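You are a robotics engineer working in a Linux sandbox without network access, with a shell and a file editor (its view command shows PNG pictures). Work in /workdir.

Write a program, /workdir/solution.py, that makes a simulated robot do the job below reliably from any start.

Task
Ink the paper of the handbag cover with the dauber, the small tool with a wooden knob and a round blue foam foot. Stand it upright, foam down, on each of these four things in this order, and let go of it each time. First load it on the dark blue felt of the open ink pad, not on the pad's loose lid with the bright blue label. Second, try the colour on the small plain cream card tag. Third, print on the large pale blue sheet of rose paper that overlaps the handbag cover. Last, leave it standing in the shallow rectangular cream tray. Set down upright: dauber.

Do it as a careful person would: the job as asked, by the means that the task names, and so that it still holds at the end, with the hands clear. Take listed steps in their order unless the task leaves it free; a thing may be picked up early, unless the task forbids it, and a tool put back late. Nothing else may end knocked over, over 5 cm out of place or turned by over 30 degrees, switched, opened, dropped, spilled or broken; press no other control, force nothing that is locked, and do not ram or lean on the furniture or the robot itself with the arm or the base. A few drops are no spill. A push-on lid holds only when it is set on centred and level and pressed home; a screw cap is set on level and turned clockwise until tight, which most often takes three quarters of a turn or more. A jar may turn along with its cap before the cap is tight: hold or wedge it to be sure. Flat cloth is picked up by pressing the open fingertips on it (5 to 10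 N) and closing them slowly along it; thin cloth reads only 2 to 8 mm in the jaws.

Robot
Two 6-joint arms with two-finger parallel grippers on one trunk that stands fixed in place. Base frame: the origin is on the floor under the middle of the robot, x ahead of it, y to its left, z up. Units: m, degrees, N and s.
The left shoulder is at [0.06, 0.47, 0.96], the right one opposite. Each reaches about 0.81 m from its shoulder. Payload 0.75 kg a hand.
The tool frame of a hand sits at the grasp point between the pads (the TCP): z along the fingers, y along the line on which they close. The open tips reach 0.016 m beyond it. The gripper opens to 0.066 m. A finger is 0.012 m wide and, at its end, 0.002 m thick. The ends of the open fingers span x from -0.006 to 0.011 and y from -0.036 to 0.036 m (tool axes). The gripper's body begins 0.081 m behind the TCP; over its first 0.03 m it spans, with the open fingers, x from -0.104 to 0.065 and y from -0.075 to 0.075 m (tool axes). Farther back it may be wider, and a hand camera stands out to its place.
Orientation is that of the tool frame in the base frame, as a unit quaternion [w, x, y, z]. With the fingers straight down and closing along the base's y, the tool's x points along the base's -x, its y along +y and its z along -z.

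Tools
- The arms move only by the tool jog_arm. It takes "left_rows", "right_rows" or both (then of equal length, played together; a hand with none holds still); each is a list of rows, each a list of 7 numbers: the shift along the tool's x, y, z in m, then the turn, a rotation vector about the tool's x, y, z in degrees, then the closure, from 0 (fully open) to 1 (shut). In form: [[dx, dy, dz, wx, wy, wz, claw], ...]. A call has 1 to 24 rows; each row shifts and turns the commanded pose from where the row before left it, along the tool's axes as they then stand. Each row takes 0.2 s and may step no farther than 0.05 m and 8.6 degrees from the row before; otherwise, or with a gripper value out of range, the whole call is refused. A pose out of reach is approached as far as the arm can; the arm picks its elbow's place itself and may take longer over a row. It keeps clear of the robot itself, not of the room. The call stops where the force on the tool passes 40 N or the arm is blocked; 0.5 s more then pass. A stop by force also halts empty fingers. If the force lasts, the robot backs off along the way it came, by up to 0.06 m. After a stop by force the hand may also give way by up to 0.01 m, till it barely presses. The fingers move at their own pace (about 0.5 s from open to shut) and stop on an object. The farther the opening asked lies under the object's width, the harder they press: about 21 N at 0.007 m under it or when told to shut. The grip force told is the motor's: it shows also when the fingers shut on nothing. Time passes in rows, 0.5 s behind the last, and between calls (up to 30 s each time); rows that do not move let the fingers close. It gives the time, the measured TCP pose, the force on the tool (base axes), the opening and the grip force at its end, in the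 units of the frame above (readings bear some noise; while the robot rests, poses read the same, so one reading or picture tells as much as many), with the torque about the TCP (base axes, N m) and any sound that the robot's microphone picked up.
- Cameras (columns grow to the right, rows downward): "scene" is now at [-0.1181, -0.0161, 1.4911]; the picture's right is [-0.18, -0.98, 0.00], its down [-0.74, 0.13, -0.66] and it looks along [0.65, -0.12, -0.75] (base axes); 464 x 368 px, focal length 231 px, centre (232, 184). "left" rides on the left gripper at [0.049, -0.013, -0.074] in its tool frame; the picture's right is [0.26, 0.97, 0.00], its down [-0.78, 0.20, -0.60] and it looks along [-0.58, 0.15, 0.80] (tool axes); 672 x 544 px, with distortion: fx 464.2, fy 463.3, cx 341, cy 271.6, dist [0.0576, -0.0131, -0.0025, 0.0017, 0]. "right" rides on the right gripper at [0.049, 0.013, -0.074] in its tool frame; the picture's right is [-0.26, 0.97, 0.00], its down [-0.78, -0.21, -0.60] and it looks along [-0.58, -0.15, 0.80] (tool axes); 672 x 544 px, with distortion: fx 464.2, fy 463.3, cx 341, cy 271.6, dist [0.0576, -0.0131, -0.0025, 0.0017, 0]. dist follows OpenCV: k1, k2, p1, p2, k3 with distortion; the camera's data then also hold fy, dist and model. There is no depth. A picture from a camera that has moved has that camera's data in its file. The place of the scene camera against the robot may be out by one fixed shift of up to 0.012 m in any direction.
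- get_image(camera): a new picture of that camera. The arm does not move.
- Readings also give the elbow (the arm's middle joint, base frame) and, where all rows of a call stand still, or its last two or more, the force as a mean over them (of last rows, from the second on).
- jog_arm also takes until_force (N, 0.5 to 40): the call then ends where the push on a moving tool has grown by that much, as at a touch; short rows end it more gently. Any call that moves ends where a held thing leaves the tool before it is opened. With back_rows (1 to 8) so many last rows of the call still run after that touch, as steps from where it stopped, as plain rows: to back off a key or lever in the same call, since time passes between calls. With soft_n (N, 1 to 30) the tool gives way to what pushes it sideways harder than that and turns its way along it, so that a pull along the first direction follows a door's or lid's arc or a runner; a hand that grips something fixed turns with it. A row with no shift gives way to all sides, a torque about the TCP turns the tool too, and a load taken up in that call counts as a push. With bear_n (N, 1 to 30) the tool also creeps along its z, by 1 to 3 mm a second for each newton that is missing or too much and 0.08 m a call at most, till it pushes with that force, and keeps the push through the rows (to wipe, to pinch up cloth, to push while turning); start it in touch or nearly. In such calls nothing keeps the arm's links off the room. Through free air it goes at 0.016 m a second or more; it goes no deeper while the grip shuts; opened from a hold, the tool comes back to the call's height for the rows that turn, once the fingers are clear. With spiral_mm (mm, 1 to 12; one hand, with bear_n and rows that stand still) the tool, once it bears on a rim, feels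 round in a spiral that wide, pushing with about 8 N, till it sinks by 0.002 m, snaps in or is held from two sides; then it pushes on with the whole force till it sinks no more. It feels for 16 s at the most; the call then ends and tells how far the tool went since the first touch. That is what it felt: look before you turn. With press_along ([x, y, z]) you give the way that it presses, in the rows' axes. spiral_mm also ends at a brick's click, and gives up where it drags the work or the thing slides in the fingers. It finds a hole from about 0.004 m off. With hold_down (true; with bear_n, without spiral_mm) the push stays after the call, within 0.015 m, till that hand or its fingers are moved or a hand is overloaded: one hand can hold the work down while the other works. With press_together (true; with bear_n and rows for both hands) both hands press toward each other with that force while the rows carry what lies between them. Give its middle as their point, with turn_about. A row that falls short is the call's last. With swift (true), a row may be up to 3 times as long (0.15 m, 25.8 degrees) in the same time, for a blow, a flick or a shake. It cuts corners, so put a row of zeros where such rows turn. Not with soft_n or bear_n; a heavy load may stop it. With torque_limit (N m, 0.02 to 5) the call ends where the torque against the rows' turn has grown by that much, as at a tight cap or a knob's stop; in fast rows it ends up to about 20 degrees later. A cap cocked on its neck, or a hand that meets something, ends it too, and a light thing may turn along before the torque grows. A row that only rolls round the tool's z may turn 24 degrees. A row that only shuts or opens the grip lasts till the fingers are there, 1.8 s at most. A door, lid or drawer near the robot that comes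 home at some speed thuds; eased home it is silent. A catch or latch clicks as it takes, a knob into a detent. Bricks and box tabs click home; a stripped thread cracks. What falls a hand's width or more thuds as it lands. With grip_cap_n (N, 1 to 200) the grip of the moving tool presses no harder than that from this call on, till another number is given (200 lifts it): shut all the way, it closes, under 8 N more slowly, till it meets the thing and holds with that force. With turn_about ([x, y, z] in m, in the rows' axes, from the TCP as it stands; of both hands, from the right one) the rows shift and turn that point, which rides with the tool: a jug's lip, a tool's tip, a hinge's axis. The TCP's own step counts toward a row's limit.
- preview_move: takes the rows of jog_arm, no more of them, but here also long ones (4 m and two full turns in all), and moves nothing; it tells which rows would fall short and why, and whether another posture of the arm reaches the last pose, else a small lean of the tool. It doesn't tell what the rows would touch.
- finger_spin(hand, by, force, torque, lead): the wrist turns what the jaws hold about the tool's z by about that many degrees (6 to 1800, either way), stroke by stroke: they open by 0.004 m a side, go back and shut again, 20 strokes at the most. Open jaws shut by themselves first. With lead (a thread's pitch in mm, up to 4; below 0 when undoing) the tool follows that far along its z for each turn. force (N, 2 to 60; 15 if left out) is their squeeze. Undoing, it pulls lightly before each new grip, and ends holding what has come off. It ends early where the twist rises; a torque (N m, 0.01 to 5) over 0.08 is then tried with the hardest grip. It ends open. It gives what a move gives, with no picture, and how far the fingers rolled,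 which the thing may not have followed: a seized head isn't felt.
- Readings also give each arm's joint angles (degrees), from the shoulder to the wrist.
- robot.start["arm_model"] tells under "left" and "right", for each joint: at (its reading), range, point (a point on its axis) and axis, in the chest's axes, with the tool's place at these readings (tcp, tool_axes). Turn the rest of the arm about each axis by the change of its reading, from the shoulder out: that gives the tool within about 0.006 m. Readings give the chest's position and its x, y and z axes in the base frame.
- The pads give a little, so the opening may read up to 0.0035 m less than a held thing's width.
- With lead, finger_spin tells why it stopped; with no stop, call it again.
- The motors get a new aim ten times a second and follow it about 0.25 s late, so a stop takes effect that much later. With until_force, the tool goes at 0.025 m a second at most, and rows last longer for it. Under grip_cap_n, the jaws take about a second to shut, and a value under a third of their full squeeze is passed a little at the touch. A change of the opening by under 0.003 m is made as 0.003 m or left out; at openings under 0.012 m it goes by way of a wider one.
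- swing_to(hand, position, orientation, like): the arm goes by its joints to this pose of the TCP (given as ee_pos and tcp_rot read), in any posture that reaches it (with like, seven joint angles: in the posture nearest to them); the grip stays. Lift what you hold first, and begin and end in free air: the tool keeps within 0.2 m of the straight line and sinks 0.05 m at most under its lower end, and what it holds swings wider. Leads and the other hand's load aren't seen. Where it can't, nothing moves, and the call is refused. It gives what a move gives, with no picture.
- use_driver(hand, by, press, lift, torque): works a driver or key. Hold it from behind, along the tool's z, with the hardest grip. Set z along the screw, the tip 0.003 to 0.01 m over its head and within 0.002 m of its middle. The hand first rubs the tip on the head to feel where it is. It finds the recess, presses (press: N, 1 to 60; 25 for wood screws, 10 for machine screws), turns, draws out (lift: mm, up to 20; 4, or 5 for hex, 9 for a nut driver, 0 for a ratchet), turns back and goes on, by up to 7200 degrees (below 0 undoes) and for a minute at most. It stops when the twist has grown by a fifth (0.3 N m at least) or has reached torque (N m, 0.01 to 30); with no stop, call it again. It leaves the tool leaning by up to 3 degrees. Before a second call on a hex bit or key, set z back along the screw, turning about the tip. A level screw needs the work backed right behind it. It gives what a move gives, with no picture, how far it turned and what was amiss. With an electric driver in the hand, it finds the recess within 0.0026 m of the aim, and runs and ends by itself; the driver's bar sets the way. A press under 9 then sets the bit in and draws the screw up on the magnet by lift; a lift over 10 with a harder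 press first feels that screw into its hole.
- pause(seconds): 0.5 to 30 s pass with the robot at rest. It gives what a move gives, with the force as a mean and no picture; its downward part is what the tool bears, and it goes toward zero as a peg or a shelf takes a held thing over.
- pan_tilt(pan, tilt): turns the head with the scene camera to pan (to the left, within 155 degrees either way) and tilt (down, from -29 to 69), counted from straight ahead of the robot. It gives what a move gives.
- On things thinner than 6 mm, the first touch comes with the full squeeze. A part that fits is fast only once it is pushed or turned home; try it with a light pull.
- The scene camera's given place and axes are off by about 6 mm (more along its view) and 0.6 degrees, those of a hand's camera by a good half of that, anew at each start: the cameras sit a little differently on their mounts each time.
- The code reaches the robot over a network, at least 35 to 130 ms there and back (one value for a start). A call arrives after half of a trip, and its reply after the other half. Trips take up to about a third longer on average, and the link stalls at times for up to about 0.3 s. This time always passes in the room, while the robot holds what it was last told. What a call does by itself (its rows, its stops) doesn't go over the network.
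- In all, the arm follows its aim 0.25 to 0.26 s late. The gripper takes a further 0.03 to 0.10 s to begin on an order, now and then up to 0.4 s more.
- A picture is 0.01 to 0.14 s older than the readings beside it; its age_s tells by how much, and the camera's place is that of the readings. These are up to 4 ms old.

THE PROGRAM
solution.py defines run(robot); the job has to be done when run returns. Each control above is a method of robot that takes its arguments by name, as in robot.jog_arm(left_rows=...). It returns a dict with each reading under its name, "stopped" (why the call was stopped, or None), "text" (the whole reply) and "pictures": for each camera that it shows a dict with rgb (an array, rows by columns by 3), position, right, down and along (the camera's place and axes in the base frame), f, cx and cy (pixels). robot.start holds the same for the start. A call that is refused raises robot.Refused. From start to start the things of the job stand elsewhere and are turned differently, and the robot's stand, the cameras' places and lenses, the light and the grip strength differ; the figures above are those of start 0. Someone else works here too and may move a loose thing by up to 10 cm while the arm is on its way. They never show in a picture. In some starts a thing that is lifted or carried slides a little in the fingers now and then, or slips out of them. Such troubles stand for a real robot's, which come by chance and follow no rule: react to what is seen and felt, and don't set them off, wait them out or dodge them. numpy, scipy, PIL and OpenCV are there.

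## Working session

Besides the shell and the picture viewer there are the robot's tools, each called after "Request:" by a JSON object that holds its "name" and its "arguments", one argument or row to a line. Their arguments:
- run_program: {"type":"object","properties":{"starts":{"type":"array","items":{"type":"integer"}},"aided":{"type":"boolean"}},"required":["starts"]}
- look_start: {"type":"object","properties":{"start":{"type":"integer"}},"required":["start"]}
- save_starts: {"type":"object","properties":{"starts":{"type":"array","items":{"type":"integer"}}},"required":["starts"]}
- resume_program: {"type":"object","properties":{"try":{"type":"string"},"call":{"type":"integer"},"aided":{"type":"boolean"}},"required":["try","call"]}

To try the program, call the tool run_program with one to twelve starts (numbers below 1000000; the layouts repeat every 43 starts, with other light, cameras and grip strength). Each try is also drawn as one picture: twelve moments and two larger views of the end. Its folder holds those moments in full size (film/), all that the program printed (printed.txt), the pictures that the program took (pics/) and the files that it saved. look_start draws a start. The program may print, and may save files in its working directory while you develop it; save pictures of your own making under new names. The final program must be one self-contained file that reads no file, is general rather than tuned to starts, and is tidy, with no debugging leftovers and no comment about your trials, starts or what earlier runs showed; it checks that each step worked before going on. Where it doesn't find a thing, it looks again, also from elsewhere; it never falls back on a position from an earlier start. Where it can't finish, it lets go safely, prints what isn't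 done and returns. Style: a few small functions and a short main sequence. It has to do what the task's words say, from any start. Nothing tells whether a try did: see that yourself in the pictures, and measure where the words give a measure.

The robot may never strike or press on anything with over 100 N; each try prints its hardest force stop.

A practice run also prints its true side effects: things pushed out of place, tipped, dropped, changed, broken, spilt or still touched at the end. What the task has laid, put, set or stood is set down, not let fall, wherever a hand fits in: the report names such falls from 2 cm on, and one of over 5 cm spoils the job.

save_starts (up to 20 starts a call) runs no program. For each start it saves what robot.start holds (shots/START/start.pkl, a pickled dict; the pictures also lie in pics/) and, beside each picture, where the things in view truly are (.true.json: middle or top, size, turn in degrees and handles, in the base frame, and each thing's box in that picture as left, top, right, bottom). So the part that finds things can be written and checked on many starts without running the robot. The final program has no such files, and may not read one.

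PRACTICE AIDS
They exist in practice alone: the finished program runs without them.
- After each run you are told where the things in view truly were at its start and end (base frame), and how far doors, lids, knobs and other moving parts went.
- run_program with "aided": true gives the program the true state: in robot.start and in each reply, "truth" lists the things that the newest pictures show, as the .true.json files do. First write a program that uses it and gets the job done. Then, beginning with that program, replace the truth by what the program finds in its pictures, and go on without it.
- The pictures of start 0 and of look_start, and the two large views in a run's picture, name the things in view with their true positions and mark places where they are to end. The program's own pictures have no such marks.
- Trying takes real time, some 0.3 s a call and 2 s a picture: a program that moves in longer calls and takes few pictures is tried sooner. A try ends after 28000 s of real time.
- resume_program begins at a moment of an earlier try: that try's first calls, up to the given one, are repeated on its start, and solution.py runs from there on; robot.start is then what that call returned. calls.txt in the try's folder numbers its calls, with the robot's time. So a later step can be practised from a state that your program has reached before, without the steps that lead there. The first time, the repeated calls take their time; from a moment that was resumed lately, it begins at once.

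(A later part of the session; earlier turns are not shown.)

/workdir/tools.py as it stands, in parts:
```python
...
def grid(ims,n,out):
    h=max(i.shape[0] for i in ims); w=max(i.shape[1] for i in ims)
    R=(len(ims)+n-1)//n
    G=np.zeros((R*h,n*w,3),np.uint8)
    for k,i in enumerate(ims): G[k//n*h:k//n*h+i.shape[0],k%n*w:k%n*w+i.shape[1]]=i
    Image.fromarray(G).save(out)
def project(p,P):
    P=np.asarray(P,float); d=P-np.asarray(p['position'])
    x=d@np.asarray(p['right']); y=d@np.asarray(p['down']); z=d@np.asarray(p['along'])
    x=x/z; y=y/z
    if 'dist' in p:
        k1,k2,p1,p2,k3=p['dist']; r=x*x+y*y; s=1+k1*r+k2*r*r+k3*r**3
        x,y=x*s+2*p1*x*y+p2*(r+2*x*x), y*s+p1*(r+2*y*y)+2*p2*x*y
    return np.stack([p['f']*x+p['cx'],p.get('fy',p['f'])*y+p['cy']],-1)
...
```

View /workdir/tmp/a.png

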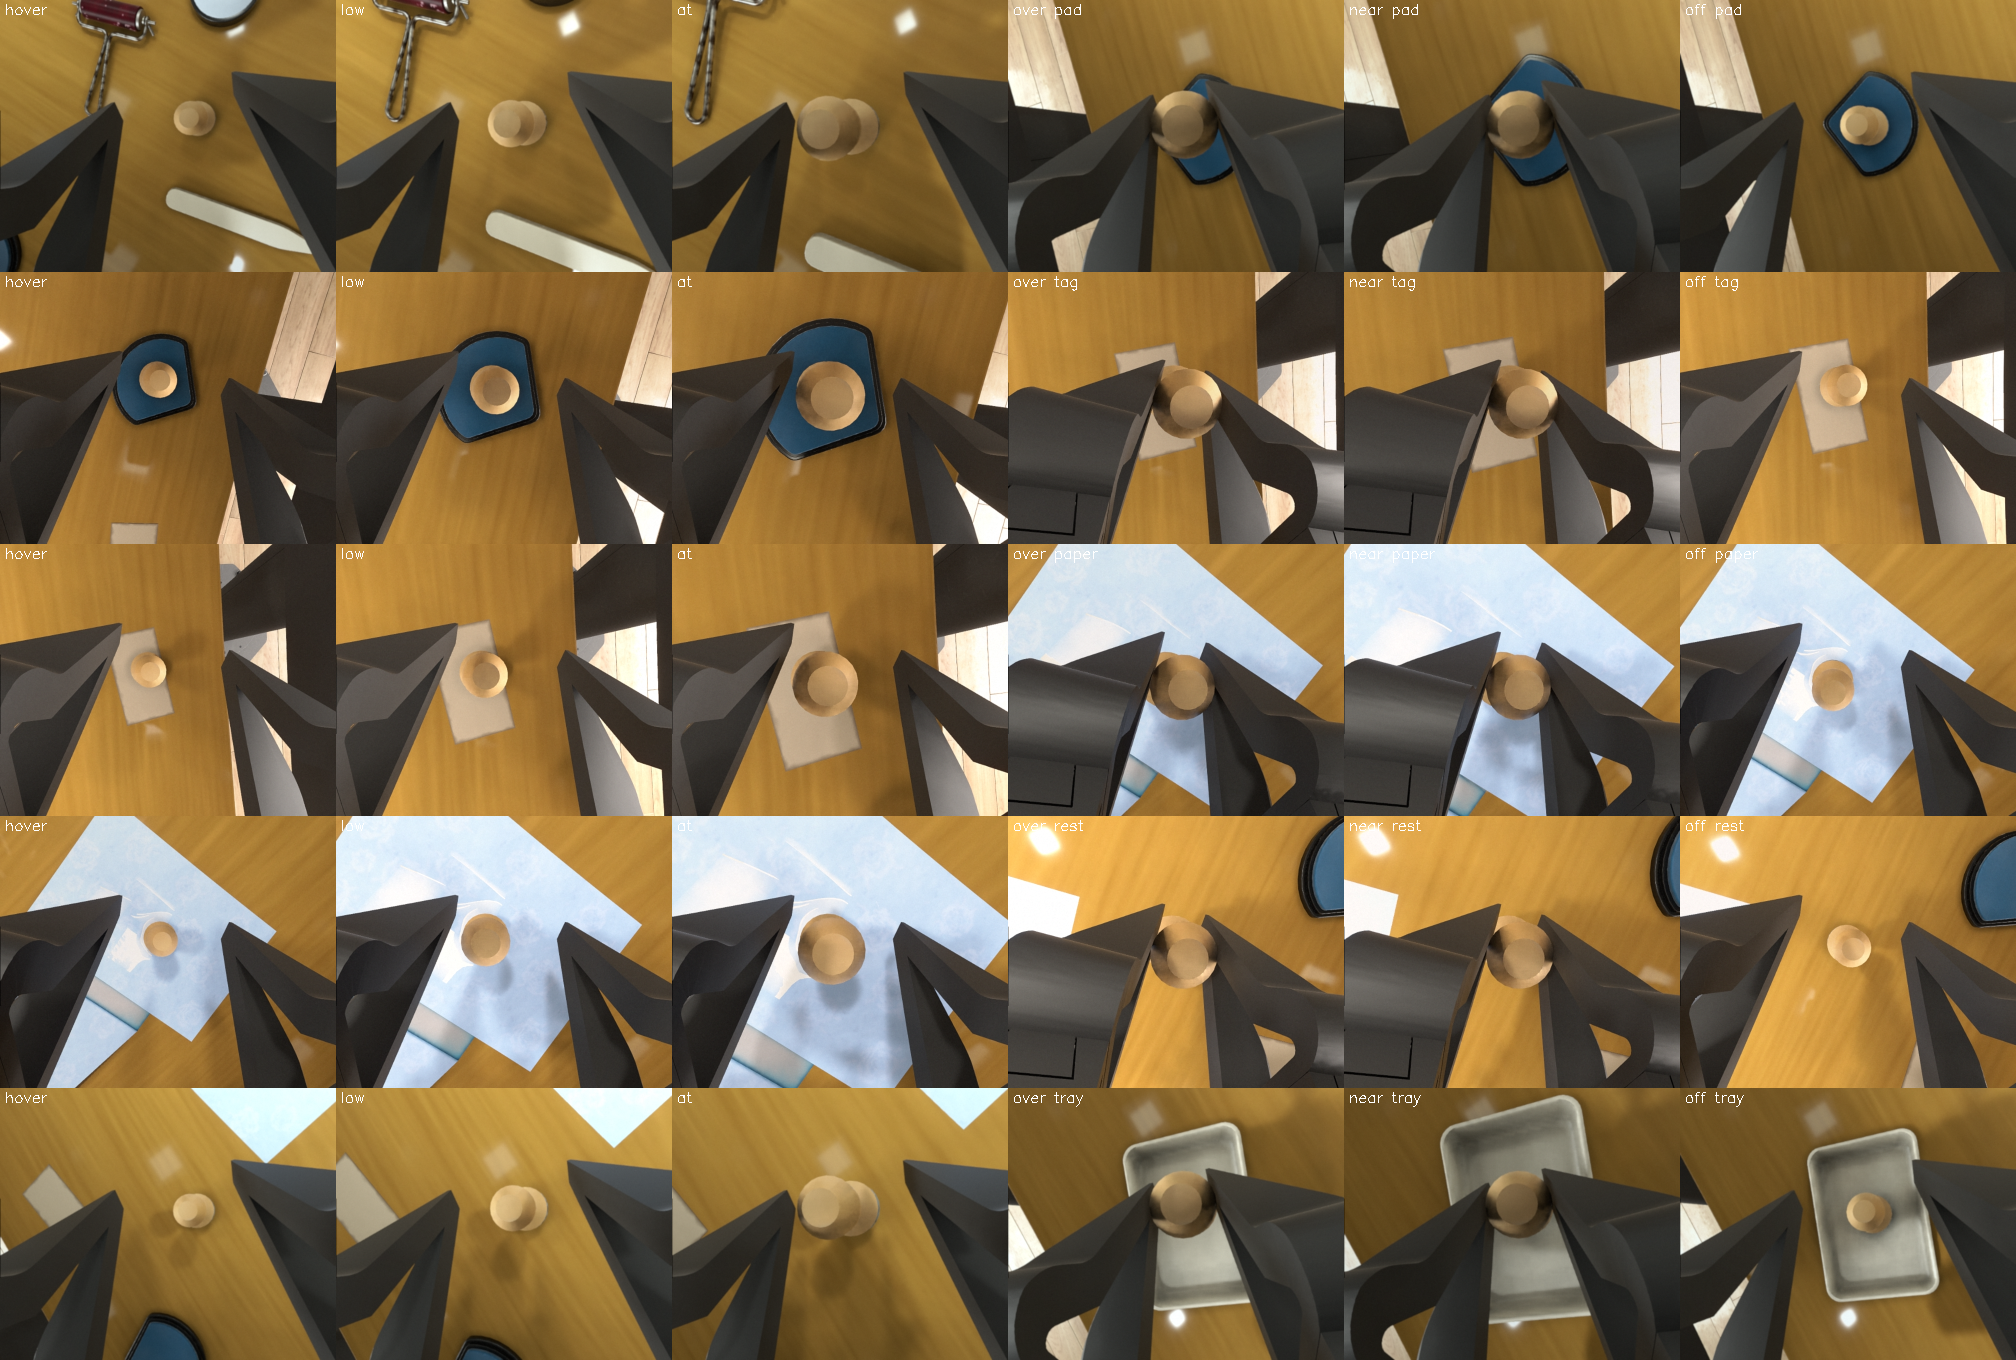

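```bash
cd /workdir; python3 - <<'E'
from tools import *
log=pickle.load(open('runs/005_start10/log.pkl','rb'))
P=[p for t,r in log[1:] for c,p in r.get('pictures',{}).items() if c!='scene']
a=cv2.resize(P[3]['rgb'][0:290,270:490],None,fx=3,fy=3,interpolation=cv2.INTER_CUBIC)
b=cv2.resize(P[7]['rgb'][15:135,520:615],None,fx=7,fy=7,interpolation=cv2.INTER_CUBIC)
a=np.clip(a*1.6,0,255).astype(np.uint8)
grid([a,b],2,'tmp/a.png')
E
```

```text
(no output)
```

View /workdir/tmp/a.png

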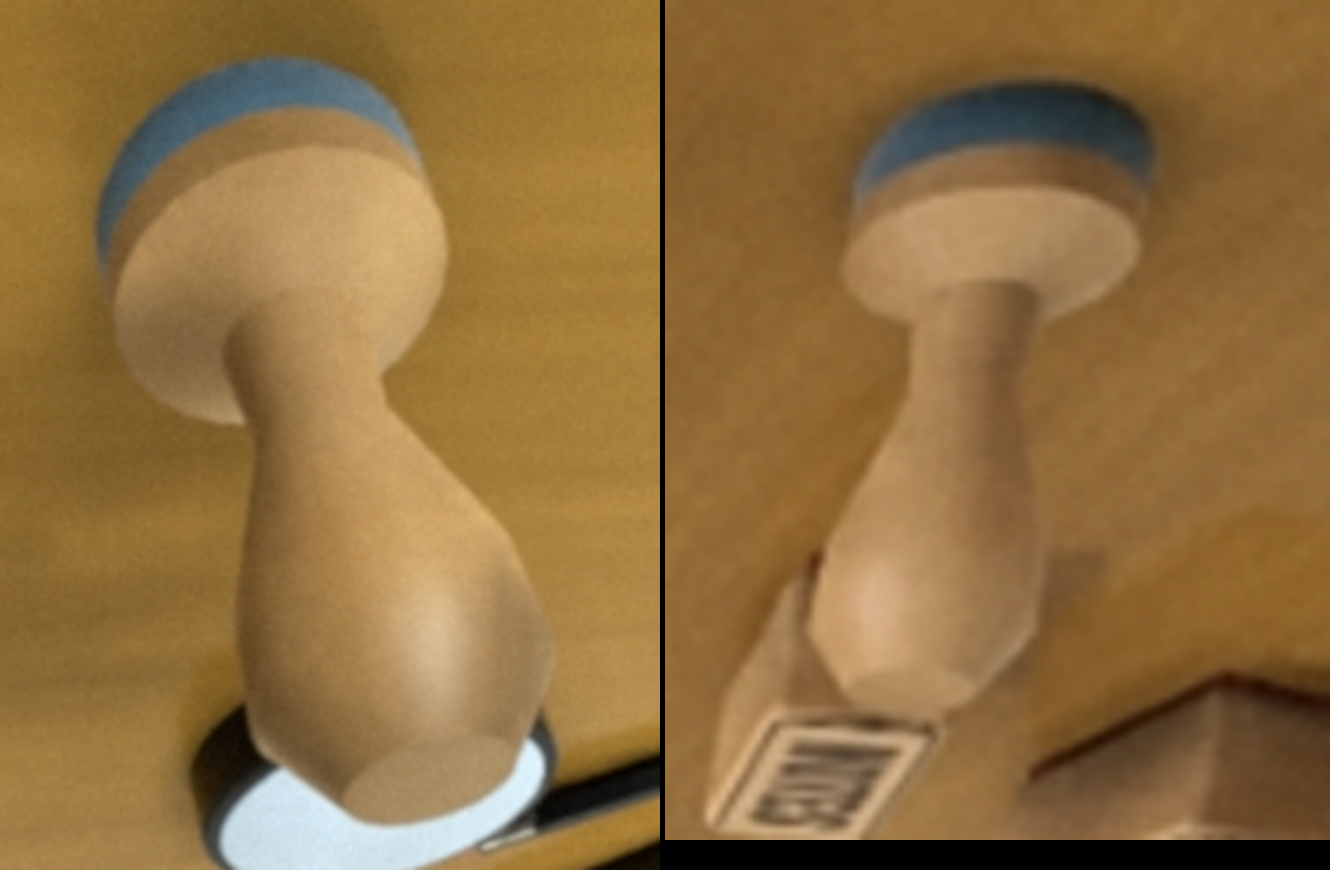

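Request:
{"name": "run_program", "arguments": {
  "starts": [0,1,2,3,4,5,7,12],
  "aided": true
}}

```text
start 0: the program ran to its end; ended at 160 s after 156 calls; force stops 0; side effects: none; picture: runs/008_start0/film.png
truly, at the start (base frame, m): ink dauber middle [0.605, -0.146, 0.783], turned -108.0 degrees; ink pad middle [0.299, 0.038, 0.756], turned 49.0 degrees; card tag middle [0.32, 0.24, 0.75], turned -82.0 degrees; rose paper middle [0.568, 0.247, 0.751], its own corners [[0.452, 0.303, 0.75], [0.477, 0.157, 0.75], [0.684, 0.192, 0.75], [0.659, 0.338, 0.751]], 100% lying open; scrap tray top [0.32, -0.239, 0.753], turned 149.0 degrees; handbag cover middle [0.591, 0.275, 0.75], turned -80.0 degrees; brayer middle [0.547, 0.01, 0.753], turned -77.0 degrees; handbag cover spine middle [0.58, 0.338, 0.751], turned to -0.4 degrees (shut 90.0, open 0.0); brayer roller middle [0.597, 0.022, 0.761], turned to 0.0 degrees (shut 0.0, open 360.0); handbag cover back panel middle [0.569, 0.397, 0.757], turned to -7.8 degrees (shut 90.0, open 0.0); card tag middle [0.51, -0.55, 0.75], turned -81.0 degrees; pencil middle [0.657, 0.036, 0.754], turned -62.0 degrees; glue jar lid middle [0.66, -0.063, 0.756], turned -90.0 degrees; bone folder middle [0.485, -0.184, 0.753], turned -76.0 degrees
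truly, at the end (base frame, m): ink dauber middle [0.319, -0.234, 0.787], turned -36.0 degrees; ink pad middle [0.299, 0.038, 0.756], turned 49.0 degrees; card tag middle [0.32, 0.24, 0.75], turned -82.0 degrees; rose paper middle [0.569, 0.248, 0.751], its own corners [[0.454, 0.304, 0.75], [0.478, 0.158, 0.75], [0.685, 0.193, 0.75], [0.661, 0.339, 0.751]], 100% lying open; scrap tray top [0.32, -0.239, 0.753], turned 149.0 degrees; card tag middle [0.51, -0.55, 0.75], turned -81.0 degrees; card tag middle [0.515, -0.385, 0.75], turned -84.0 degrees; handbag cover back panel middle [0.57, 0.397, 0.757], turned to -7.9 degrees (shut 90.0, open 0.0); scrap tray middle [0.32, -0.239, 0.762], turned -123.0 degrees; eraser middle [0.545, -0.305, 0.756], turned -20.0 degrees; emery board middle [0.625, 0.556, 0.751], turned -89.0 degrees; handbag cover spine middle [0.58, 0.338, 0.75], turned to -0.3 degrees (shut 90.0, open 0.0); yellow card leaf middle [0.665, -0.547, 0.764], turned to 158.0 degrees (shut 180.0, open 0.0); green card leaf middle [0.66, -0.422, 0.764], turned to 158.0 degrees (shut 180.0, open 0.0); folded card middle [0.66, -0.425, 0.75], turned -87.0 degrees; bare handbag cover middle [0.53, 0.776, 0.75], turned -92.0 degrees
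truly, parts that move: handbag cover spine turns from 90 (shut) to 0 (open) degrees: -0.4 at the start, -0.4 to -0.3 on the way, -0.3 at the end; brayer roller turns from 0 (shut) to 360 (open) degrees: 0 at the start, 0 to 0 on the way, 0 at the end; handbag cover back panel turns from 90 (shut) to 0 (open) degrees: -7.8 at the start, -7.9 to -7.8 on the way, -7.9 at the end; yellow card leaf turns from 180 (shut) to 0 (open) degrees: 158 at the start, 158 to 158 on the way, 158 at the end; green card leaf turns from 180 (shut) to 0 (open) degrees: 158 at the start, 158 to 158 on the way, 158 at the end

start 1: the program ran to its end; ended at 165 s after 160 calls; force stops 0; side effects: none; picture: runs/008_start1/film.png
truly, at the start (base frame, m): ink dauber middle [0.677, -0.24, 0.783], turned 37.0 degrees; ink pad middle [0.419, -0.075, 0.756], turned -122.0 degrees; card tag middle [0.44, 0.22, 0.75], turned 34.0 degrees; rose paper middle [0.618, 0.147, 0.751], its own corners [[0.502, 0.203, 0.75], [0.527, 0.057, 0.75], [0.734, 0.092, 0.75], [0.709, 0.238, 0.751]], 100% lying open; scrap tray top [0.32, -0.33, 0.753], turned -84.0 degrees; card tag middle [0.56, -0.65, 0.75], turned -81.0 degrees; handbag cover middle [0.641, 0.175, 0.75], turned -80.0 degrees; handbag cover spine middle [0.63, 0.238, 0.751], turned to -0.4 degrees (shut 90.0, open 0.0); handbag cover back panel middle [0.619, 0.297, 0.757], turned to -7.8 degrees (shut 90.0, open 0.0); brayer middle [0.597, -0.09, 0.753], turned -78.0 degrees; handbag cover flap middle [0.615, 0.322, 0.75], turned to 90.3 degrees (shut 90.0, open 0.0); handbag cover top strip middle [0.61, 0.35, 0.758], turned to 97.9 degrees (shut 90.0, open 0.0); brayer roller middle [0.647, -0.079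, 0.761], turned to 0.0 degrees (shut 0.0, open 360.0); card tag middle [0.565, -0.485, 0.75], turned -84.0 degrees
truly, at the end (base frame, m): ink dauber middle [0.316, -0.327, 0.787], turned 52.0 degrees; ink pad middle [0.419, -0.075, 0.756], turned -122.0 degrees; card tag middle [0.441, 0.219, 0.75], turned 34.0 degrees; rose paper middle [0.617, 0.148, 0.751], its own corners [[0.501, 0.203, 0.75], [0.526, 0.057, 0.75], [0.733, 0.093, 0.75], [0.708, 0.239, 0.751]], 100% lying open; scrap tray top [0.32, -0.33, 0.753], turned -84.0 degrees; scrap tray middle [0.32, -0.33, 0.762], turned 4.0 degrees; card tag middle [0.565, -0.485, 0.75], turned -84.0 degrees; card tag middle [0.56, -0.65, 0.75], turned -81.0 degrees; eraser middle [0.595, -0.405, 0.756], turned -20.0 degrees; bare handbag cover middle [0.58, 0.676, 0.75], turned -92.0 degrees; bone folder middle [0.535, -0.284, 0.753], turned -76.0 degrees; bare handbag cover spine middle [0.582, 0.74, 0.75], turned to 0.0 degrees (shut 90.0, open 0.0); rubber stamp middle [0.64, -0.325, 0.763], turned -78.0 degrees; handbag cover back panel middle [0.62, 0.296, 0.757], turned to -7.9 degrees (shut 90.0, open 0.0); green card leaf middle [0.71, -0.522, 0.764], turned to 158.0 degrees (shut 180.0, open 0.0); bare handbag cover back panel middle [0.584, 0.8, 0.75], turned to 0.0 degrees (shut 90.0, open 0.0)
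truly, parts that move: handbag cover spine turns from 90 (shut) to 0 (open) degrees: -0.4 at the start, -0.4 to -0.3 on the way, -0.3 at the end; handbag cover back panel turns from 90 (shut) to 0 (open) degrees: -7.8 at the start, -7.9 to -7.8 on the way, -7.9 at the end; handbag cover flap turns from 90 (shut) to 0 (open) degrees: 90.3 at the start, 90.3 to 90.3 on the way, 90.3 at the end; handbag cover top strip turns from 90 (shut) to 0 (open) degrees: 97.9 at the start, 97.9 to 97.9 on the way, 97.9 at the end; brayer roller turns from 0 (shut) to 360 (open) degrees: 0 at the start, 0 to 0 on the way, 0 at the end; green card leaf turns from 180 (shut) to 0 (open) degrees: 158 at the start, 158 to 158 on the way, 158 at the end; bare handbag cover spine turns from 90 (shut) to 0 (open) degrees: 0 at the start, 0 to 0 on the way, 0 at the end; bare handbag cover back panel turns from 90 (shut) to 0 (open) degrees: 0 at the start, 0 to 0 on the way, 0 at the end

start 2: the program ran to its end; ended at 169 s after 157 calls; force stops 0; side effects: none; picture: runs/008_start2/film.png
truly, at the start (base frame, m): ink dauber middle [0.646, -0.179, 0.783], turned 83.0 degrees; ink pad middle [0.355, -0.001, 0.756], turned 158.0 degrees; card tag middle [0.325, 0.183, 0.75], turned -38.0 degrees; rose paper middle [0.568, 0.197, 0.751], its own corners [[0.452, 0.253, 0.75], [0.477, 0.107, 0.75], [0.684, 0.142, 0.75], [0.659, 0.288, 0.751]], 100% lying open; scrap tray top [0.301, -0.294, 0.753], turned -141.0 degrees; card tag middle [0.51, -0.6, 0.75], turned -81.0 degrees; brayer middle [0.547, -0.04, 0.753], turned -77.0 degrees; brayer roller middle [0.597, -0.028, 0.761], turned to 0.0 degrees (shut 0.0, open 360.0); handbag cover middle [0.591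, 0.225, 0.75], turned -80.0 degrees; handbag cover spine middle [0.58, 0.288, 0.751], turned to -0.4 degrees (shut 90.0, open 0.0); handbag cover back panel middle [0.569, 0.347, 0.757], turned to -7.8 degrees (shut 90.0, open 0.0); card tag middle [0.515, -0.435, 0.75], turned -84.0 degrees; pencil middle [0.657, -0.014, 0.754], turned -62.0 degrees; yellow card leaf middle [0.665, -0.597, 0.764], turned to 158.0 degrees (shut 180.0, open 0.0); bone folder middle [0.485, -0.234, 0.753], turned -76.0 degrees; folded card middle [0.665, -0.6, 0.75], turned -95.0 degrees
truly, at the end (base frame, m): ink dauber middle [0.297, -0.289, 0.787], turned 164.0 degrees; ink pad middle [0.355, -0.001, 0.756], turned 158.0 degrees; card tag middle [0.324, 0.183, 0.75], turned -38.0 degrees; rose paper middle [0.57, 0.196, 0.751], its own corners [[0.453, 0.251, 0.75], [0.479, 0.105, 0.75], [0.686, 0.141, 0.75], [0.66, 0.287, 0.751]], 100% lying open; scrap tray top [0.301, -0.294, 0.753], turned -141.0 degrees; card tag middle [0.51, -0.6, 0.75], turned -81.0 degrees; card tag middle [0.515, -0.435, 0.75], turned -84.0 degrees; scrap tray middle [0.301, -0.294, 0.762], turned -53.0 degrees; eraser middle [0.545, -0.355, 0.756], turned -20.0 degrees; emery board middle [0.625, 0.506, 0.751], turned -89.0 degrees; handbag cover back panel middle [0.57, 0.347, 0.757], turned to -7.8 degrees (shut 90.0, open 0.0); bare handbag cover middle [0.53, 0.726, 0.75], turned -92.0 degrees; green card leaf middle [0.66, -0.472, 0.764], turned to 158.0 degrees (shut 180.0, open 0.0); yellow card leaf middle [0.665, -0.597, 0.764], turned to 158.0 degrees (shut 180.0, open 0.0); bone folder middle [0.485, -0.234, 0.753], turned -76.0 degrees; bare handbag cover spine middle [0.532, 0.79, 0.75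], turned to 0.0 degrees (shut 90.0, open 0.0)
truly, parts that move: brayer roller turns from 0 (shut) to 360 (open) degrees: 0 at the start, 0 to 0 on the way, 0 at the end; handbag cover spine turns from 90 (shut) to 0 (open) degrees: -0.4 at the start, -0.4 to -0.3 on the way, -0.3 at the end; handbag cover back panel turns from 90 (shut) to 0 (open) degrees: -7.8 at the start, -7.8 to -7.8 on the way, -7.8 at the end; yellow card leaf turns from 180 (shut) to 0 (open) degrees: 158 at the start, 158 to 158 on the way, 158 at the end; bare handbag cover spine turns from 90 (shut) to 0 (open) degrees: 0 at the start, 0 to 0 on the way, 0 at the end; bare handbag cover back panel turns from 90 (shut) to 0 (open) degrees: 0 at the start, 0 to 0 on the way, 0 at the end; green card leaf turns from 180 (shut) to 0 (open) degrees: 158 at the start, 158 to 158 on the way, 158 at the end

start 3: the program ran to its end; ended at 162 s after 156 calls; force stops 0; side effects: none; picture: runs/008_start3/film.png
truly, at the start (base frame, m): ink dauber middle [0.598, -0.25, 0.783], turned 0.0 degrees; ink pad middle [0.356, -0.072, 0.756], turned -158.0 degrees; card tag middle [0.318, 0.08, 0.75], turned -147.0 degrees; rose paper middle [0.518, 0.147, 0.751], its own corners [[0.402, 0.203, 0.75], [0.427, 0.057, 0.75], [0.634, 0.092, 0.75], [0.609, 0.238, 0.751]], 100% lying open; scrap tray top [0.269, -0.24, 0.753], turned 89.0 degrees; rubber stamp middle [0.54, -0.325, 0.763], turned -78.0 degrees; eraser middle [0.495, -0.405, 0.756], turned -20.0 degrees; bone folder middle [0.435, -0.284, 0.753], turned -76.0 degrees; rubber stamp middle [0.605, -0.345, 0.763], turned -98.0 degrees; card tag middle [0.465, -0.485, 0.75], turned -84.0 degrees; glue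 jar middle [0.675, -0.265, 0.787], turned -102.0 degrees; scrap tray middle [0.269, -0.24, 0.762], turned 177.0 degrees; green card leaf middle [0.61, -0.522, 0.764], turned to 158.0 degrees (shut 180.0, open 0.0); folded card middle [0.61, -0.525, 0.75], turned -87.0 degrees; ink pad lid middle [0.685, -0.415, 0.762], turned -78.0 degrees; glue jar lid middle [0.61, -0.164, 0.756], turned -90.0 degrees
truly, at the end (base frame, m): ink dauber middle [0.269, -0.245, 0.787], turned 82.0 degrees; ink pad middle [0.356, -0.072, 0.756], turned -158.0 degrees; card tag middle [0.317, 0.08, 0.75], turned -147.0 degrees; rose paper middle [0.518, 0.147, 0.751], its own corners [[0.402, 0.202, 0.75], [0.427, 0.056, 0.75], [0.634, 0.092, 0.75], [0.609, 0.237, 0.751]], 100% lying open; scrap tray top [0.269, -0.24, 0.753], turned 89.0 degrees; card tag middle [0.465, -0.485, 0.75], turned -84.0 degrees; card tag middle [0.46, -0.65, 0.75], turned -81.0 degrees; eraser middle [0.495, -0.405, 0.756], turned -20.0 degrees; bare handbag cover middle [0.48, 0.676, 0.75], turned -92.0 degrees; green card leaf middle [0.61, -0.522, 0.764], turned to 158.0 degrees (shut 180.0, open 0.0); folded card middle [0.61, -0.525, 0.75], turned -87.0 degrees; bone folder middle [0.435, -0.284, 0.753], turned -76.0 degrees; bare handbag cover spine middle [0.482, 0.74, 0.75], turned to 0.0 degrees (shut 90.0, open 0.0); rubber stamp middle [0.54, -0.325, 0.763], turned -78.0 degrees; handbag cover back panel middle [0.519, 0.297, 0.757], turned to -7.8 degrees (shut 90.0, open 0.0); yellow card leaf middle [0.615, -0.647, 0.764], turned to 158.0 degrees (shut 180.0, open 0.0)
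truly, parts that move: green card leaf turns from 180 (shut) to 0 (open) degrees: 158 at the start, 158 to 158 on the way, 158 at the end; bare handbag cover spine turns from 90 (shut) to 0 (open) degrees: 0 at the start, 0 to 0 on the way, 0 at the end; handbag cover back panel turns from 90 (shut) to 0 (open) degrees: -7.8 at the start, -7.8 to -7.8 on the way, -7.8 at the end; handbag cover spine turns from 90 (shut) to 0 (open) degrees: -0.4 at the start, -0.4 to -0.4 on the way, -0.4 at the end; brayer roller turns from 0 (shut) to 360 (open) degrees: 0 at the start, 0 to 0 on the way, 0 at the end; yellow card leaf turns from 180 (shut) to 0 (open) degrees: 158 at the start, 158 to 158 on the way, 158 at the end

start 4: the program ran to its end; ended at 163 s after 161 calls; force stops 0; side effects: none; picture: runs/008_start4/film.png
truly, at the start (base frame, m): ink dauber middle [0.624, -0.302, 0.783], turned 65.0 degrees; ink pad middle [0.408, -0.117, 0.756], turned 111.0 degrees; card tag middle [0.392, 0.054, 0.75], turned -65.0 degrees; rose paper middle [0.568, 0.097, 0.751], its own corners [[0.452, 0.153, 0.75], [0.477, 0.007, 0.75], [0.684, 0.042, 0.75], [0.659, 0.188, 0.751]], 100% lying open; scrap tray top [0.268, -0.155, 0.753], turned 88.0 degrees; bone folder middle [0.485, -0.334, 0.753], turned -76.0 degrees; scrap tray middle [0.268, -0.155, 0.762], turned 176.0 degrees; rubber stamp middle [0.59, -0.375, 0.763], turned -78.0 degrees; handbag cover middle [0.591, 0.125, 0.75], turned -80.0 degrees; eraser middle [0.545, -0.455, 0.756], turned -20.0 degrees; handbag cover spine middle [0.58, 0.188, 0.751], turned to -0.4 degrees (shut 90.0, open 0.0); handbag cover back panel middle [0.569, 0.247, 0.757], turned to -7.8 degrees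 (shut 90.0, open 0.0); brayer middle [0.547, -0.14, 0.753], turned -77.0 degrees; rubber stamp middle [0.655, -0.395, 0.763], turned -98.0 degrees; card tag middle [0.515, -0.535, 0.75], turned -84.0 degrees; brayer roller middle [0.597, -0.128, 0.761], turned to 0.0 degrees (shut 0.0, open 360.0)
truly, at the end (base frame, m): ink dauber middle [0.268, -0.152, 0.787], turned 108.0 degrees; ink pad middle [0.407, -0.116, 0.756], turned 111.0 degrees; card tag middle [0.391, 0.054, 0.75], turned -65.0 degrees; rose paper middle [0.568, 0.099, 0.751], its own corners [[0.452, 0.154, 0.75], [0.477, 0.008, 0.75], [0.684, 0.044, 0.75], [0.659, 0.189, 0.751]], 100% lying open; scrap tray top [0.268, -0.155, 0.753], turned 88.0 degrees; card tag middle [0.515, -0.535, 0.75], turned -84.0 degrees; eraser middle [0.545, -0.455, 0.756], turned -20.0 degrees; bare handbag cover middle [0.53, 0.626, 0.75], turned -92.0 degrees; bone folder middle [0.485, -0.334, 0.753], turned -76.0 degrees; card tag middle [0.51, -0.7, 0.75], turned -81.0 degrees; bare handbag cover spine middle [0.532, 0.69, 0.75], turned to 0.0 degrees (shut 90.0, open 0.0); rubber stamp middle [0.59, -0.375, 0.763], turned -78.0 degrees; emery board middle [0.625, 0.406, 0.751], turned -89.0 degrees; bare handbag cover back panel middle [0.534, 0.751, 0.75], turned to 0.0 degrees (shut 90.0, open 0.0); green card leaf middle [0.66, -0.572, 0.764], turned to 158.0 degrees (shut 180.0, open 0.0); rubber stamp middle [0.655, -0.395, 0.763], turned -98.0 degrees
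truly, parts that move: handbag cover spine turns from 90 (shut) to 0 (open) degrees: -0.4 at the start, -0.4 to -0.3 on the way, -0.3 at the end; handbag cover back panel turns from 90 (shut) to 0 (open) degrees: -7.8 at the start, -7.9 to -7.8 on the way, -7.9 at the end; brayer roller turns from 0 (shut) to 360 (open) degrees: 0 at the start, 0 to 0 on the way, 0 at the end; bare handbag cover spine turns from 90 (shut) to 0 (open) degrees: 0 at the start, 0 to 0 on the way, 0 at the end; bare handbag cover back panel turns from 90 (shut) to 0 (open) degrees: 0 at the start, 0 to 0 on the way, 0 at the end; green card leaf turns from 180 (shut) to 0 (open) degrees: 158 at the start, 158 to 158 on the way, 158 at the end; bare handbag cover top strip turns from 90 (shut) to 0 (open) degrees: 0 at the start, 0 to 0 on the way, 0 at the end; bare handbag cover flap turns from 90 (shut) to 0 (open) degrees: 0 at the start, 0 to 0 on the way, 0 at the end

start 5: the program ran to its end; ended at 159 s after 159 calls; force stops 0; side effects: none; picture: runs/008_start5/film.png
truly, at the start (base frame, m): ink dauber middle [0.635, -0.314, 0.783], turned 168.0 degrees; ink pad middle [0.371, -0.132, 0.756], turned -43.0 degrees; card tag middle [0.4, 0.034, 0.75], turned 69.0 degrees; rose paper middle [0.568, 0.097, 0.751], its own corners [[0.452, 0.153, 0.75], [0.477, 0.007, 0.75], [0.684, 0.042, 0.75], [0.659, 0.188, 0.751]], 100% lying open; scrap tray top [0.264, -0.368, 0.753], turned -99.0 degrees; bone folder middle [0.485, -0.334, 0.753], turned -76.0 degrees; scrap tray middle [0.264, -0.368, 0.762], turned -11.0 degrees; rubber stamp middle [0.59, -0.375, 0.763], turned -78.0 degrees; eraser middle [0.545, -0.455, 0.756], turned -20.0 degrees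; card tag middle [0.515, -0.535, 0.75], turned -84.0 degrees; rubber stamp middle [0.655, -0.395, 0.763], turned -98.0 degrees; brayer middle [0.547, -0.14, 0.753], turned -77.0 degrees; glue jar lid middle [0.66, -0.213, 0.756], turned -90.0 degrees; brayer roller middle [0.597, -0.128, 0.761], turned to 0.0 degrees (shut 0.0, open 360.0); glue jar middle [0.725, -0.315, 0.787], turned -102.0 degrees; green card leaf middle [0.66, -0.572, 0.764], turned to 158.0 degrees (shut 180.0, open 0.0)
truly, at the end (base frame, m): ink dauber middle [0.274, -0.355, 0.787], turned -153.0 degrees; ink pad middle [0.372, -0.13, 0.756], turned -43.0 degrees; card tag middle [0.4, 0.033, 0.75], turned 69.0 degrees; rose paper middle [0.568, 0.097, 0.751], its own corners [[0.452, 0.152, 0.75], [0.477, 0.007, 0.75], [0.684, 0.042, 0.75], [0.659, 0.188, 0.751]], 100% lying open; scrap tray top [0.264, -0.368, 0.753], turned -99.0 degrees; card tag middle [0.515, -0.535, 0.75], turned -84.0 degrees; scrap tray middle [0.264, -0.368, 0.762], turned -11.0 degrees; eraser middle [0.545, -0.455, 0.756], turned -20.0 degrees; bare handbag cover middle [0.53, 0.626, 0.75], turned -92.0 degrees; bone folder middle [0.485, -0.334, 0.753], turned -76.0 degrees; card tag middle [0.51, -0.7, 0.75], turned -81.0 degrees; bare handbag cover spine middle [0.532, 0.69, 0.75], turned to 0.0 degrees (shut 90.0, open 0.0); rubber stamp middle [0.59, -0.375, 0.763], turned -78.0 degrees; emery board middle [0.625, 0.406, 0.751], turned -89.0 degrees; bare handbag cover back panel middle [0.534, 0.751, 0.75], turned to 0.0 degrees (shut 90.0, open 0.0); green card leaf middle [0.66, -0.572, 0.764], turned to 158.0 degrees (shut 180.0, open 0.0)
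truly, parts that move: brayer roller turns from 0 (shut) to 360 (open) degrees: 0 at the start, 0 to 0 on the way, 0 at the end; green card leaf turns from 180 (shut) to 0 (open) degrees: 158 at the start, 158 to 158 on the way, 158 at the end; handbag cover back panel turns from 90 (shut) to 0 (open) degrees: -7.8 at the start, -7.9 to -7.8 on the way, -7.9 at the end; handbag cover spine turns from 90 (shut) to 0 (open) degrees: -0.4 at the start, -0.4 to -0.3 on the way, -0.3 at the end; bare handbag cover spine turns from 90 (shut) to 0 (open) degrees: 0 at the start, 0 to 0 on the way, 0 at the end; bare handbag cover back panel turns from 90 (shut) to 0 (open) degrees: 0 at the start, 0 to 0 on the way, 0 at the end; bare handbag cover top strip turns from 90 (shut) to 0 (open) degrees: 0 at the start, 0 to 0 on the way, 0 at the end; bare handbag cover flap turns from 90 (shut) to 0 (open) degrees: 0 at the start, 0 to 0 on the way, 0 at the end

start 7: the program ran to its end; ended at 149 s after 148 calls; force stops 0; side effects: none; picture: runs/008_start7/film.png
truly, at the start (base frame, m): ink dauber middle [0.575, -0.269, 0.783], turned 166.0 degrees; ink pad middle [0.27, -0.097, 0.756], turned -107.0 degrees; card tag middle [0.264, 0.156, 0.75], turned 72.0 degrees; rose paper middle [0.568, 0.097, 0.751], its own corners [[0.452, 0.153, 0.75], [0.477, 0.007, 0.75], [0.684, 0.042, 0.75], [0.659, 0.188, 0.751]], 100% lying open; scrap tray top [0.255, -0.363, 0.753], turned 178.0 degrees; bone folder middle [0.485, -0.334, 0.753], turned -76.0 degrees; scrap tray middle [0.255, -0.363, 0.762], turned -94.0 degrees; handbag cover middle [0.591, 0.125, 0.75], turned -80.0 degrees; rubber stamp middle [0.59, -0.375, 0.763], turned -78.0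 degrees; handbag cover spine middle [0.58, 0.188, 0.751], turned to -0.4 degrees (shut 90.0, open 0.0); eraser middle [0.545, -0.455, 0.756], turned -20.0 degrees; handbag cover back panel middle [0.569, 0.247, 0.757], turned to -7.8 degrees (shut 90.0, open 0.0); brayer middle [0.547, -0.14, 0.753], turned -78.0 degrees; brayer roller middle [0.597, -0.129, 0.761], turned to 0.0 degrees (shut 0.0, open 360.0); card tag middle [0.515, -0.535, 0.75], turned -84.0 degrees; rubber stamp middle [0.655, -0.395, 0.763], turned -98.0 degrees
truly, at the end (base frame, m): ink dauber middle [0.255, -0.384, 0.787], turned -104.0 degrees; ink pad middle [0.27, -0.097, 0.756], turned -107.0 degrees; card tag middle [0.264, 0.156, 0.75], turned 72.0 degrees; rose paper middle [0.568, 0.098, 0.751], its own corners [[0.452, 0.153, 0.75], [0.477, 0.007, 0.75], [0.684, 0.043, 0.75], [0.659, 0.189, 0.751]], 100% lying open; scrap tray top [0.255, -0.363, 0.753], turned 178.0 degrees; card tag middle [0.515, -0.535, 0.75], turned -84.0 degrees; scrap tray middle [0.255, -0.363, 0.762], turned -94.0 degrees; bare handbag cover middle [0.53, 0.626, 0.75], turned -92.0 degrees; bone folder middle [0.485, -0.334, 0.753], turned -76.0 degrees; card tag middle [0.51, -0.7, 0.75], turned -81.0 degrees; bare handbag cover spine middle [0.532, 0.69, 0.75], turned to 0.0 degrees (shut 90.0, open 0.0); rubber stamp middle [0.59, -0.375, 0.763], turned -78.0 degrees; emery board middle [0.625, 0.406, 0.751], turned -89.0 degrees; bare handbag cover back panel middle [0.534, 0.75, 0.75], turned to 0.0 degrees (shut 90.0, open 0.0); green card leaf middle [0.66, -0.572, 0.764], turned to 158.0 degrees (shut 180.0, open 0.0); rubber stamp middle [0.655, -0.395, 0.763], turned -98.0 degrees
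truly, parts that move: handbag cover spine turns from 90 (shut) to 0 (open) degrees: -0.4 at the start, -0.4 to -0.3 on the way, -0.3 at the end; handbag cover back panel turns from 90 (shut) to 0 (open) degrees: -7.8 at the start, -7.9 to -7.8 on the way, -7.9 at the end; brayer roller turns from 0 (shut) to 360 (open) degrees: 0 at the start, 0 to 0 on the way, 0 at the end; bare handbag cover spine turns from 90 (shut) to 0 (open) degrees: 0 at the start, 0 to 0 on the way, 0 at the end; bare handbag cover back panel turns from 90 (shut) to 0 (open) degrees: 0 at the start, 0 to 0 on the way, 0 at the end; green card leaf turns from 180 (shut) to 0 (open) degrees: 158 at the start, 158 to 158 on the way, 158 at the end; bare handbag cover top strip turns from 90 (shut) to 0 (open) degrees: 0 at the start, 0 to 0 on the way, 0 at the end; yellow card leaf turns from 180 (shut) to 0 (open) degrees: 158 at the start, 158 to 158 on the way, 158 at the end

start 12: the program ran to its end; ended at 155 s after 154 calls; force stops 0; side effects: none; picture: runs/008_start12/film.png
truly, at the start (base frame, m): ink dauber middle [0.569, -0.158, 0.783], turned -97.0 degrees; ink pad middle [0.268, 0.067, 0.756], turned 14.0 degrees; card tag middle [0.336, 0.175, 0.75], turned -33.0 degrees; rose paper middle [0.568, 0.197, 0.751], its own corners [[0.452, 0.253, 0.75], [0.477, 0.107, 0.75], [0.684, 0.142, 0.75], [0.659, 0.288, 0.751]], 100% lying open; scrap tray top [0.248, -0.265, 0.753], turned -79.0 degrees; card tag middle [0.515, -0.435, 0.75], turned -84.0 degrees; card tag middle [0.51, -0.6, 0.75], turned -81.0 degrees; eraser middle [0.545, -0.355, 0.756], turned -20.0 degrees; handbag cover middle [0.591, 0.225, 0.75], turned -80.0 degrees;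 handbag cover spine middle [0.58, 0.288, 0.751], turned to -0.4 degrees (shut 90.0, open 0.0); scrap tray middle [0.248, -0.265, 0.762], turned 9.0 degrees; green card leaf middle [0.66, -0.472, 0.764], turned to 158.0 degrees (shut 180.0, open 0.0); handbag cover back panel middle [0.569, 0.347, 0.757], turned to -7.8 degrees (shut 90.0, open 0.0); bone folder middle [0.485, -0.234, 0.753], turned -76.0 degrees; folded card middle [0.66, -0.475, 0.75], turned -87.0 degrees; rubber stamp middle [0.59, -0.275, 0.763], turned -78.0 degrees
truly, at the end (base frame, m): ink dauber middle [0.246, -0.267, 0.787], turned -9.0 degrees; ink pad middle [0.268, 0.067, 0.756], turned 14.0 degrees; card tag middle [0.336, 0.176, 0.75], turned -33.0 degrees; rose paper middle [0.573, 0.202, 0.751], its own corners [[0.457, 0.257, 0.75], [0.483, 0.111, 0.75], [0.689, 0.147, 0.75], [0.664, 0.293, 0.751]], 100% lying open; scrap tray top [0.248, -0.265, 0.753], turned -80.0 degrees; card tag middle [0.51, -0.6, 0.75], turned -81.0 degrees; card tag middle [0.515, -0.435, 0.75], turned -84.0 degrees; eraser middle [0.545, -0.355, 0.756], turned -20.0 degrees; emery board middle [0.625, 0.506, 0.751], turned -89.0 degrees; handbag cover back panel middle [0.569, 0.347, 0.757], turned to -7.9 degrees (shut 90.0, open 0.0); bare handbag cover middle [0.53, 0.726, 0.75], turned -92.0 degrees; scrap tray middle [0.248, -0.265, 0.762], turned 8.0 degrees; green card leaf middle [0.66, -0.472, 0.764], turned to 158.0 degrees (shut 180.0, open 0.0); yellow card leaf middle [0.665, -0.597, 0.764], turned to 158.0 degrees (shut 180.0, open 0.0); bare handbag cover spine middle [0.532, 0.79, 0.75], turned to 0.0 degrees (shut 90.0, open 0.0); bone folder middle [0.485, -0.234, 0.753], turned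 -76.0 degrees
truly, parts that move: handbag cover spine turns from 90 (shut) to 0 (open) degrees: -0.4 at the start, -0.4 to -0.3 on the way, -0.3 at the end; green card leaf turns from 180 (shut) to 0 (open) degrees: 158 at the start, 158 to 158 on the way, 158 at the end; handbag cover back panel turns from 90 (shut) to 0 (open) degrees: -7.8 at the start, -7.9 to -7.8 on the way, -7.9 at the end; yellow card leaf turns from 180 (shut) to 0 (open) degrees: 158 at the start, 158 to 158 on the way, 158 at the end; brayer roller turns from 0 (shut) to 360 (open) degrees: 0 at the start, 0 to 0 on the way, 0 at the end; bare handbag cover spine turns from 90 (shut) to 0 (open) degrees: 0 at the start, 0 to 0 on the way, 0 at the end
```

```bash
cd /workdir; for d in runs/008*; do echo $d $(grep -h "RESULT\|TROUBLE" $d/out.txt | sed 's/RESULT//; s/0\.0//g; s/  */ /g' | tr '\n' ' ') W $(grep -h "^grip" $d/out.txt | cut -d' ' -f2| tr '\n' ' '); done; python3 - <<'E'
from tools import *
import glob
from scipy.optimize import least_squares
# profile fit from hand-marked silhouette points
log=pickle.load(open('runs/005_start10/log.pkl','rb'))
P=[p for t,r in log[1:] for c,p in r.get('pictures',{}).items() if c!='scene']
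def ring(p,foot,ax,h,r):
    u=np.cross(ax,[1,0,0]);u/=np.linalg.norm(u);v=np.cross(ax,u);t=np.linspace(0,2*np.pi,200)[:,None]
    return project(p,foot+ax*h+r*(np.cos(t)*u+np.sin(t)*v))
A=lambda L:(np.array(L)+.5)/3-.5+[270,0]
B=lambda L:(np.array(L)+.5)/7-.5+[520-665/7,15]
marks=[{ 'bot':A([(105,190),(150,110),(210,70),(280,56),(350,75),(395,115)]),'foam':A([(115,240),(160,165),(230,122),(310,106),(370,120)]),'disc':A([(115,310),(160,220),(240,165),(330,145),(410,175),(447,250),(415,335),(225,422),(150,395)]),'neck0':A([(224,350),(260,300),(320,285)]),'neck1':A([(255,455),(387,402)]),'b1':A([(238,620),(505,530)]),'b2':A([(255,745),(555,650)]),'top':A([(345,795),(390,750),(460,732),(518,755),(490,797),(400,825)])},
{'bot':B([(865,170),(930,105),(1040,78),(1120,100),(1155,155)]),'foam':B([(860,205),(930,158),(1020,142),(1100,155),(1140,195)]),'disc':B([(845,270),(900,210),(1010,185),(1100,200),(1140,245),(1090,298),(890,315)]),'neck0':B([(918,295),(980,277),(1038,297)]),'neck1':B([(910,392),(1027,405)]),'b1':B([(825,555),(1048,555)]),'b2':B([(808,625),(1037,630)]),'top':B([(843,688),(905,667),(975,692),(910,712)])}]
names=['bot','foam','disc','neck0','neck1','b1','b2','top']
x0=np.r_[[7,13,15,30,48,57],[16,16,16,6,6,11,12,6], 600,-201,750,0,0,600,-201,750,0,0].astype(float)
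def res(x):
    H=np.r_[0,x[:6],66]/1000;Rr=x[6:14]/1000;o=[(x[6]-16)*3]
    for k,p in enumerate((P[3],P[7])):
        y=x[14+5*k:19+5*k];ax=np.array([y[3]/100,y[4]/100,1]);ax/=np.linalg.norm(ax)
        for n,h,r in zip(names,H,Rr):
            c=ring(p,y[:3]/1000,ax,h,r).astype(np.float32)
            d=np.array([cv2.pointPolygonTest(c,tuple(map(float,m)),True) for m in marks[k][n]]); o+=list(d)
            if len(d)==2:
                cen=project(p,y[:3]/1000+ax*h); o.append(0.3*np.linalg.norm(marks[k][n].mean(0)-cen))
    return np.array(o)
s=least_squares(res,x0,diff_step=None,x_scale=1,jac=lambda x:np.array([(res(x+.05*e)-res(x-.05*e))/.1 for e in np.eye(len(x))]).T)
print(np.round(s.x,1),np.abs(s.fun).mean())
E
```

```text
runs/008_start0 pad [ 01 -02 33] 0 tag [ 04 -03 33] 0 paper [01 02 33] 0 rest [02 0. 33] 0 tray [-01 05 34] 0 W 0.0198 0.0231 0.0228 0.0228 0.0224
runs/008_start1 pad [ 08 -04 33] 0 tag [ 01 -07 33] 0 paper [0. 04 33] 0 rest [-05 -02 33] 0 tray [-04 03 34] 0 W 0.021 0.0195 0.0201 0.0201 0.0222
runs/008_start12 pad [01 08 33] 0 tag [1 01 33] 0 paper [05 05 33] 0 rest [06 01 33] 0 tray [-02 -02 34] 0 W 0.023 0.0227 0.023 0.0225 0.0225
runs/008_start2 pad [-03 04 33] 0 tag [-05 0. 33] 0 paper [ 04 -07 33] 0 rest [-1.11022302e-16 -2.00000000e-03 3.30000000e-02] 0 tray [-04 05 34] 0 W 0.0209 0.0211 0.0202 0.0209 0.0197
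runs/008_start3 pad [03 0. 33] 0 tag [-07 05 33] 0 paper [-03 -02 33] 0 rest [-09 -02 33] 0 tray [ 0. -05 34] 0 W 0.0208 0.0205 0.0194 0.0208 0.0213
runs/008_start4 pad [-03 04 33] 0 tag [ 03 -01 33] 0 paper [ 0. -05 33] 0 rest [0. 01 33] 0 tray [0. 03 34] 0 W 0.0201 0.0207 0.0202 0.0202 0.0199
runs/008_start5 pad [04 03 33] 0 tag [-09 0. 33] 0 paper [-04 0. 33] 0 rest [-1.0000000e-03 -6.9388939e-18 3.3000000e-02] 0 tray [1 13 34] 0 W 0.0205 0.0189 0.0202 0.0202 0.0212
runs/008_start7 pad [-03 06 33] 0 tag [01 02 33] 0 paper [-03 02 33] 0 rest [ 1.0000000e-03 -6.9388939e-18 3.3000000e-02] 0 tray [ 0. -21 34] 0 W 0.0224 0.0205 0.0208 0.0205 0.0205
[   6.2   12.4   18.1   29.1   46.8   57.6   15.7   15.4   16.1    6.8
   -6.4   11.9   12.8   -7.1  598.1 -194.   749.1   -4.9    6.9  628.
 -168.3  779.7   65.1 -102.9] 0.5827725772754836
```

```bash
cd /workdir; cat >> tools.py <<'E'
import glob
def dataset(pattern='runs/00[78]_start*'):
    for d in sorted(glob.glob(pattern)):
        log=pickle.load(open(d+'/log.pkl','rb')); leg=-1
        for t,c,p,tr,a in log:
            if t=='scene': leg+=1
            yield d.split('start')[1],leg,t,c,p,tr,a
def thing(tr,n):
    L=[t for t in tr if t['name']==n and not (n=='card tag' and t['centre'][1]<-.3)]
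    return L[0] if L else None
E
python3 - <<'E'
from tools import *
ims=[]
for s,leg,t,c,p,tr,a in dataset():
    if t=='hover' and leg in(0,2,4) and s in('9','0','1','3','7','12') or t=='off rest' and s in ('9','0','1','3','7','12'):
        x=np.log(cv2.GaussianBlur(p['rgb'].astype(np.float32),(0,0),1.2)+6)
        A=x[...,0]-x[...,1];B=x[...,2]-x[...,1]
        w=(slice(90,370),slice(220,470))
        v=np.dstack([np.clip((A-0.3)*500+128,0,255),np.clip((B+1.4)*180,0,255),np.clip((B+1.4)*180,0,255)]).astype(np.uint8)
        ims+=[p['rgb'][w],v[w]]
grid(ims,8,'tmp/a.png')
E
```

```text
(no output)
```

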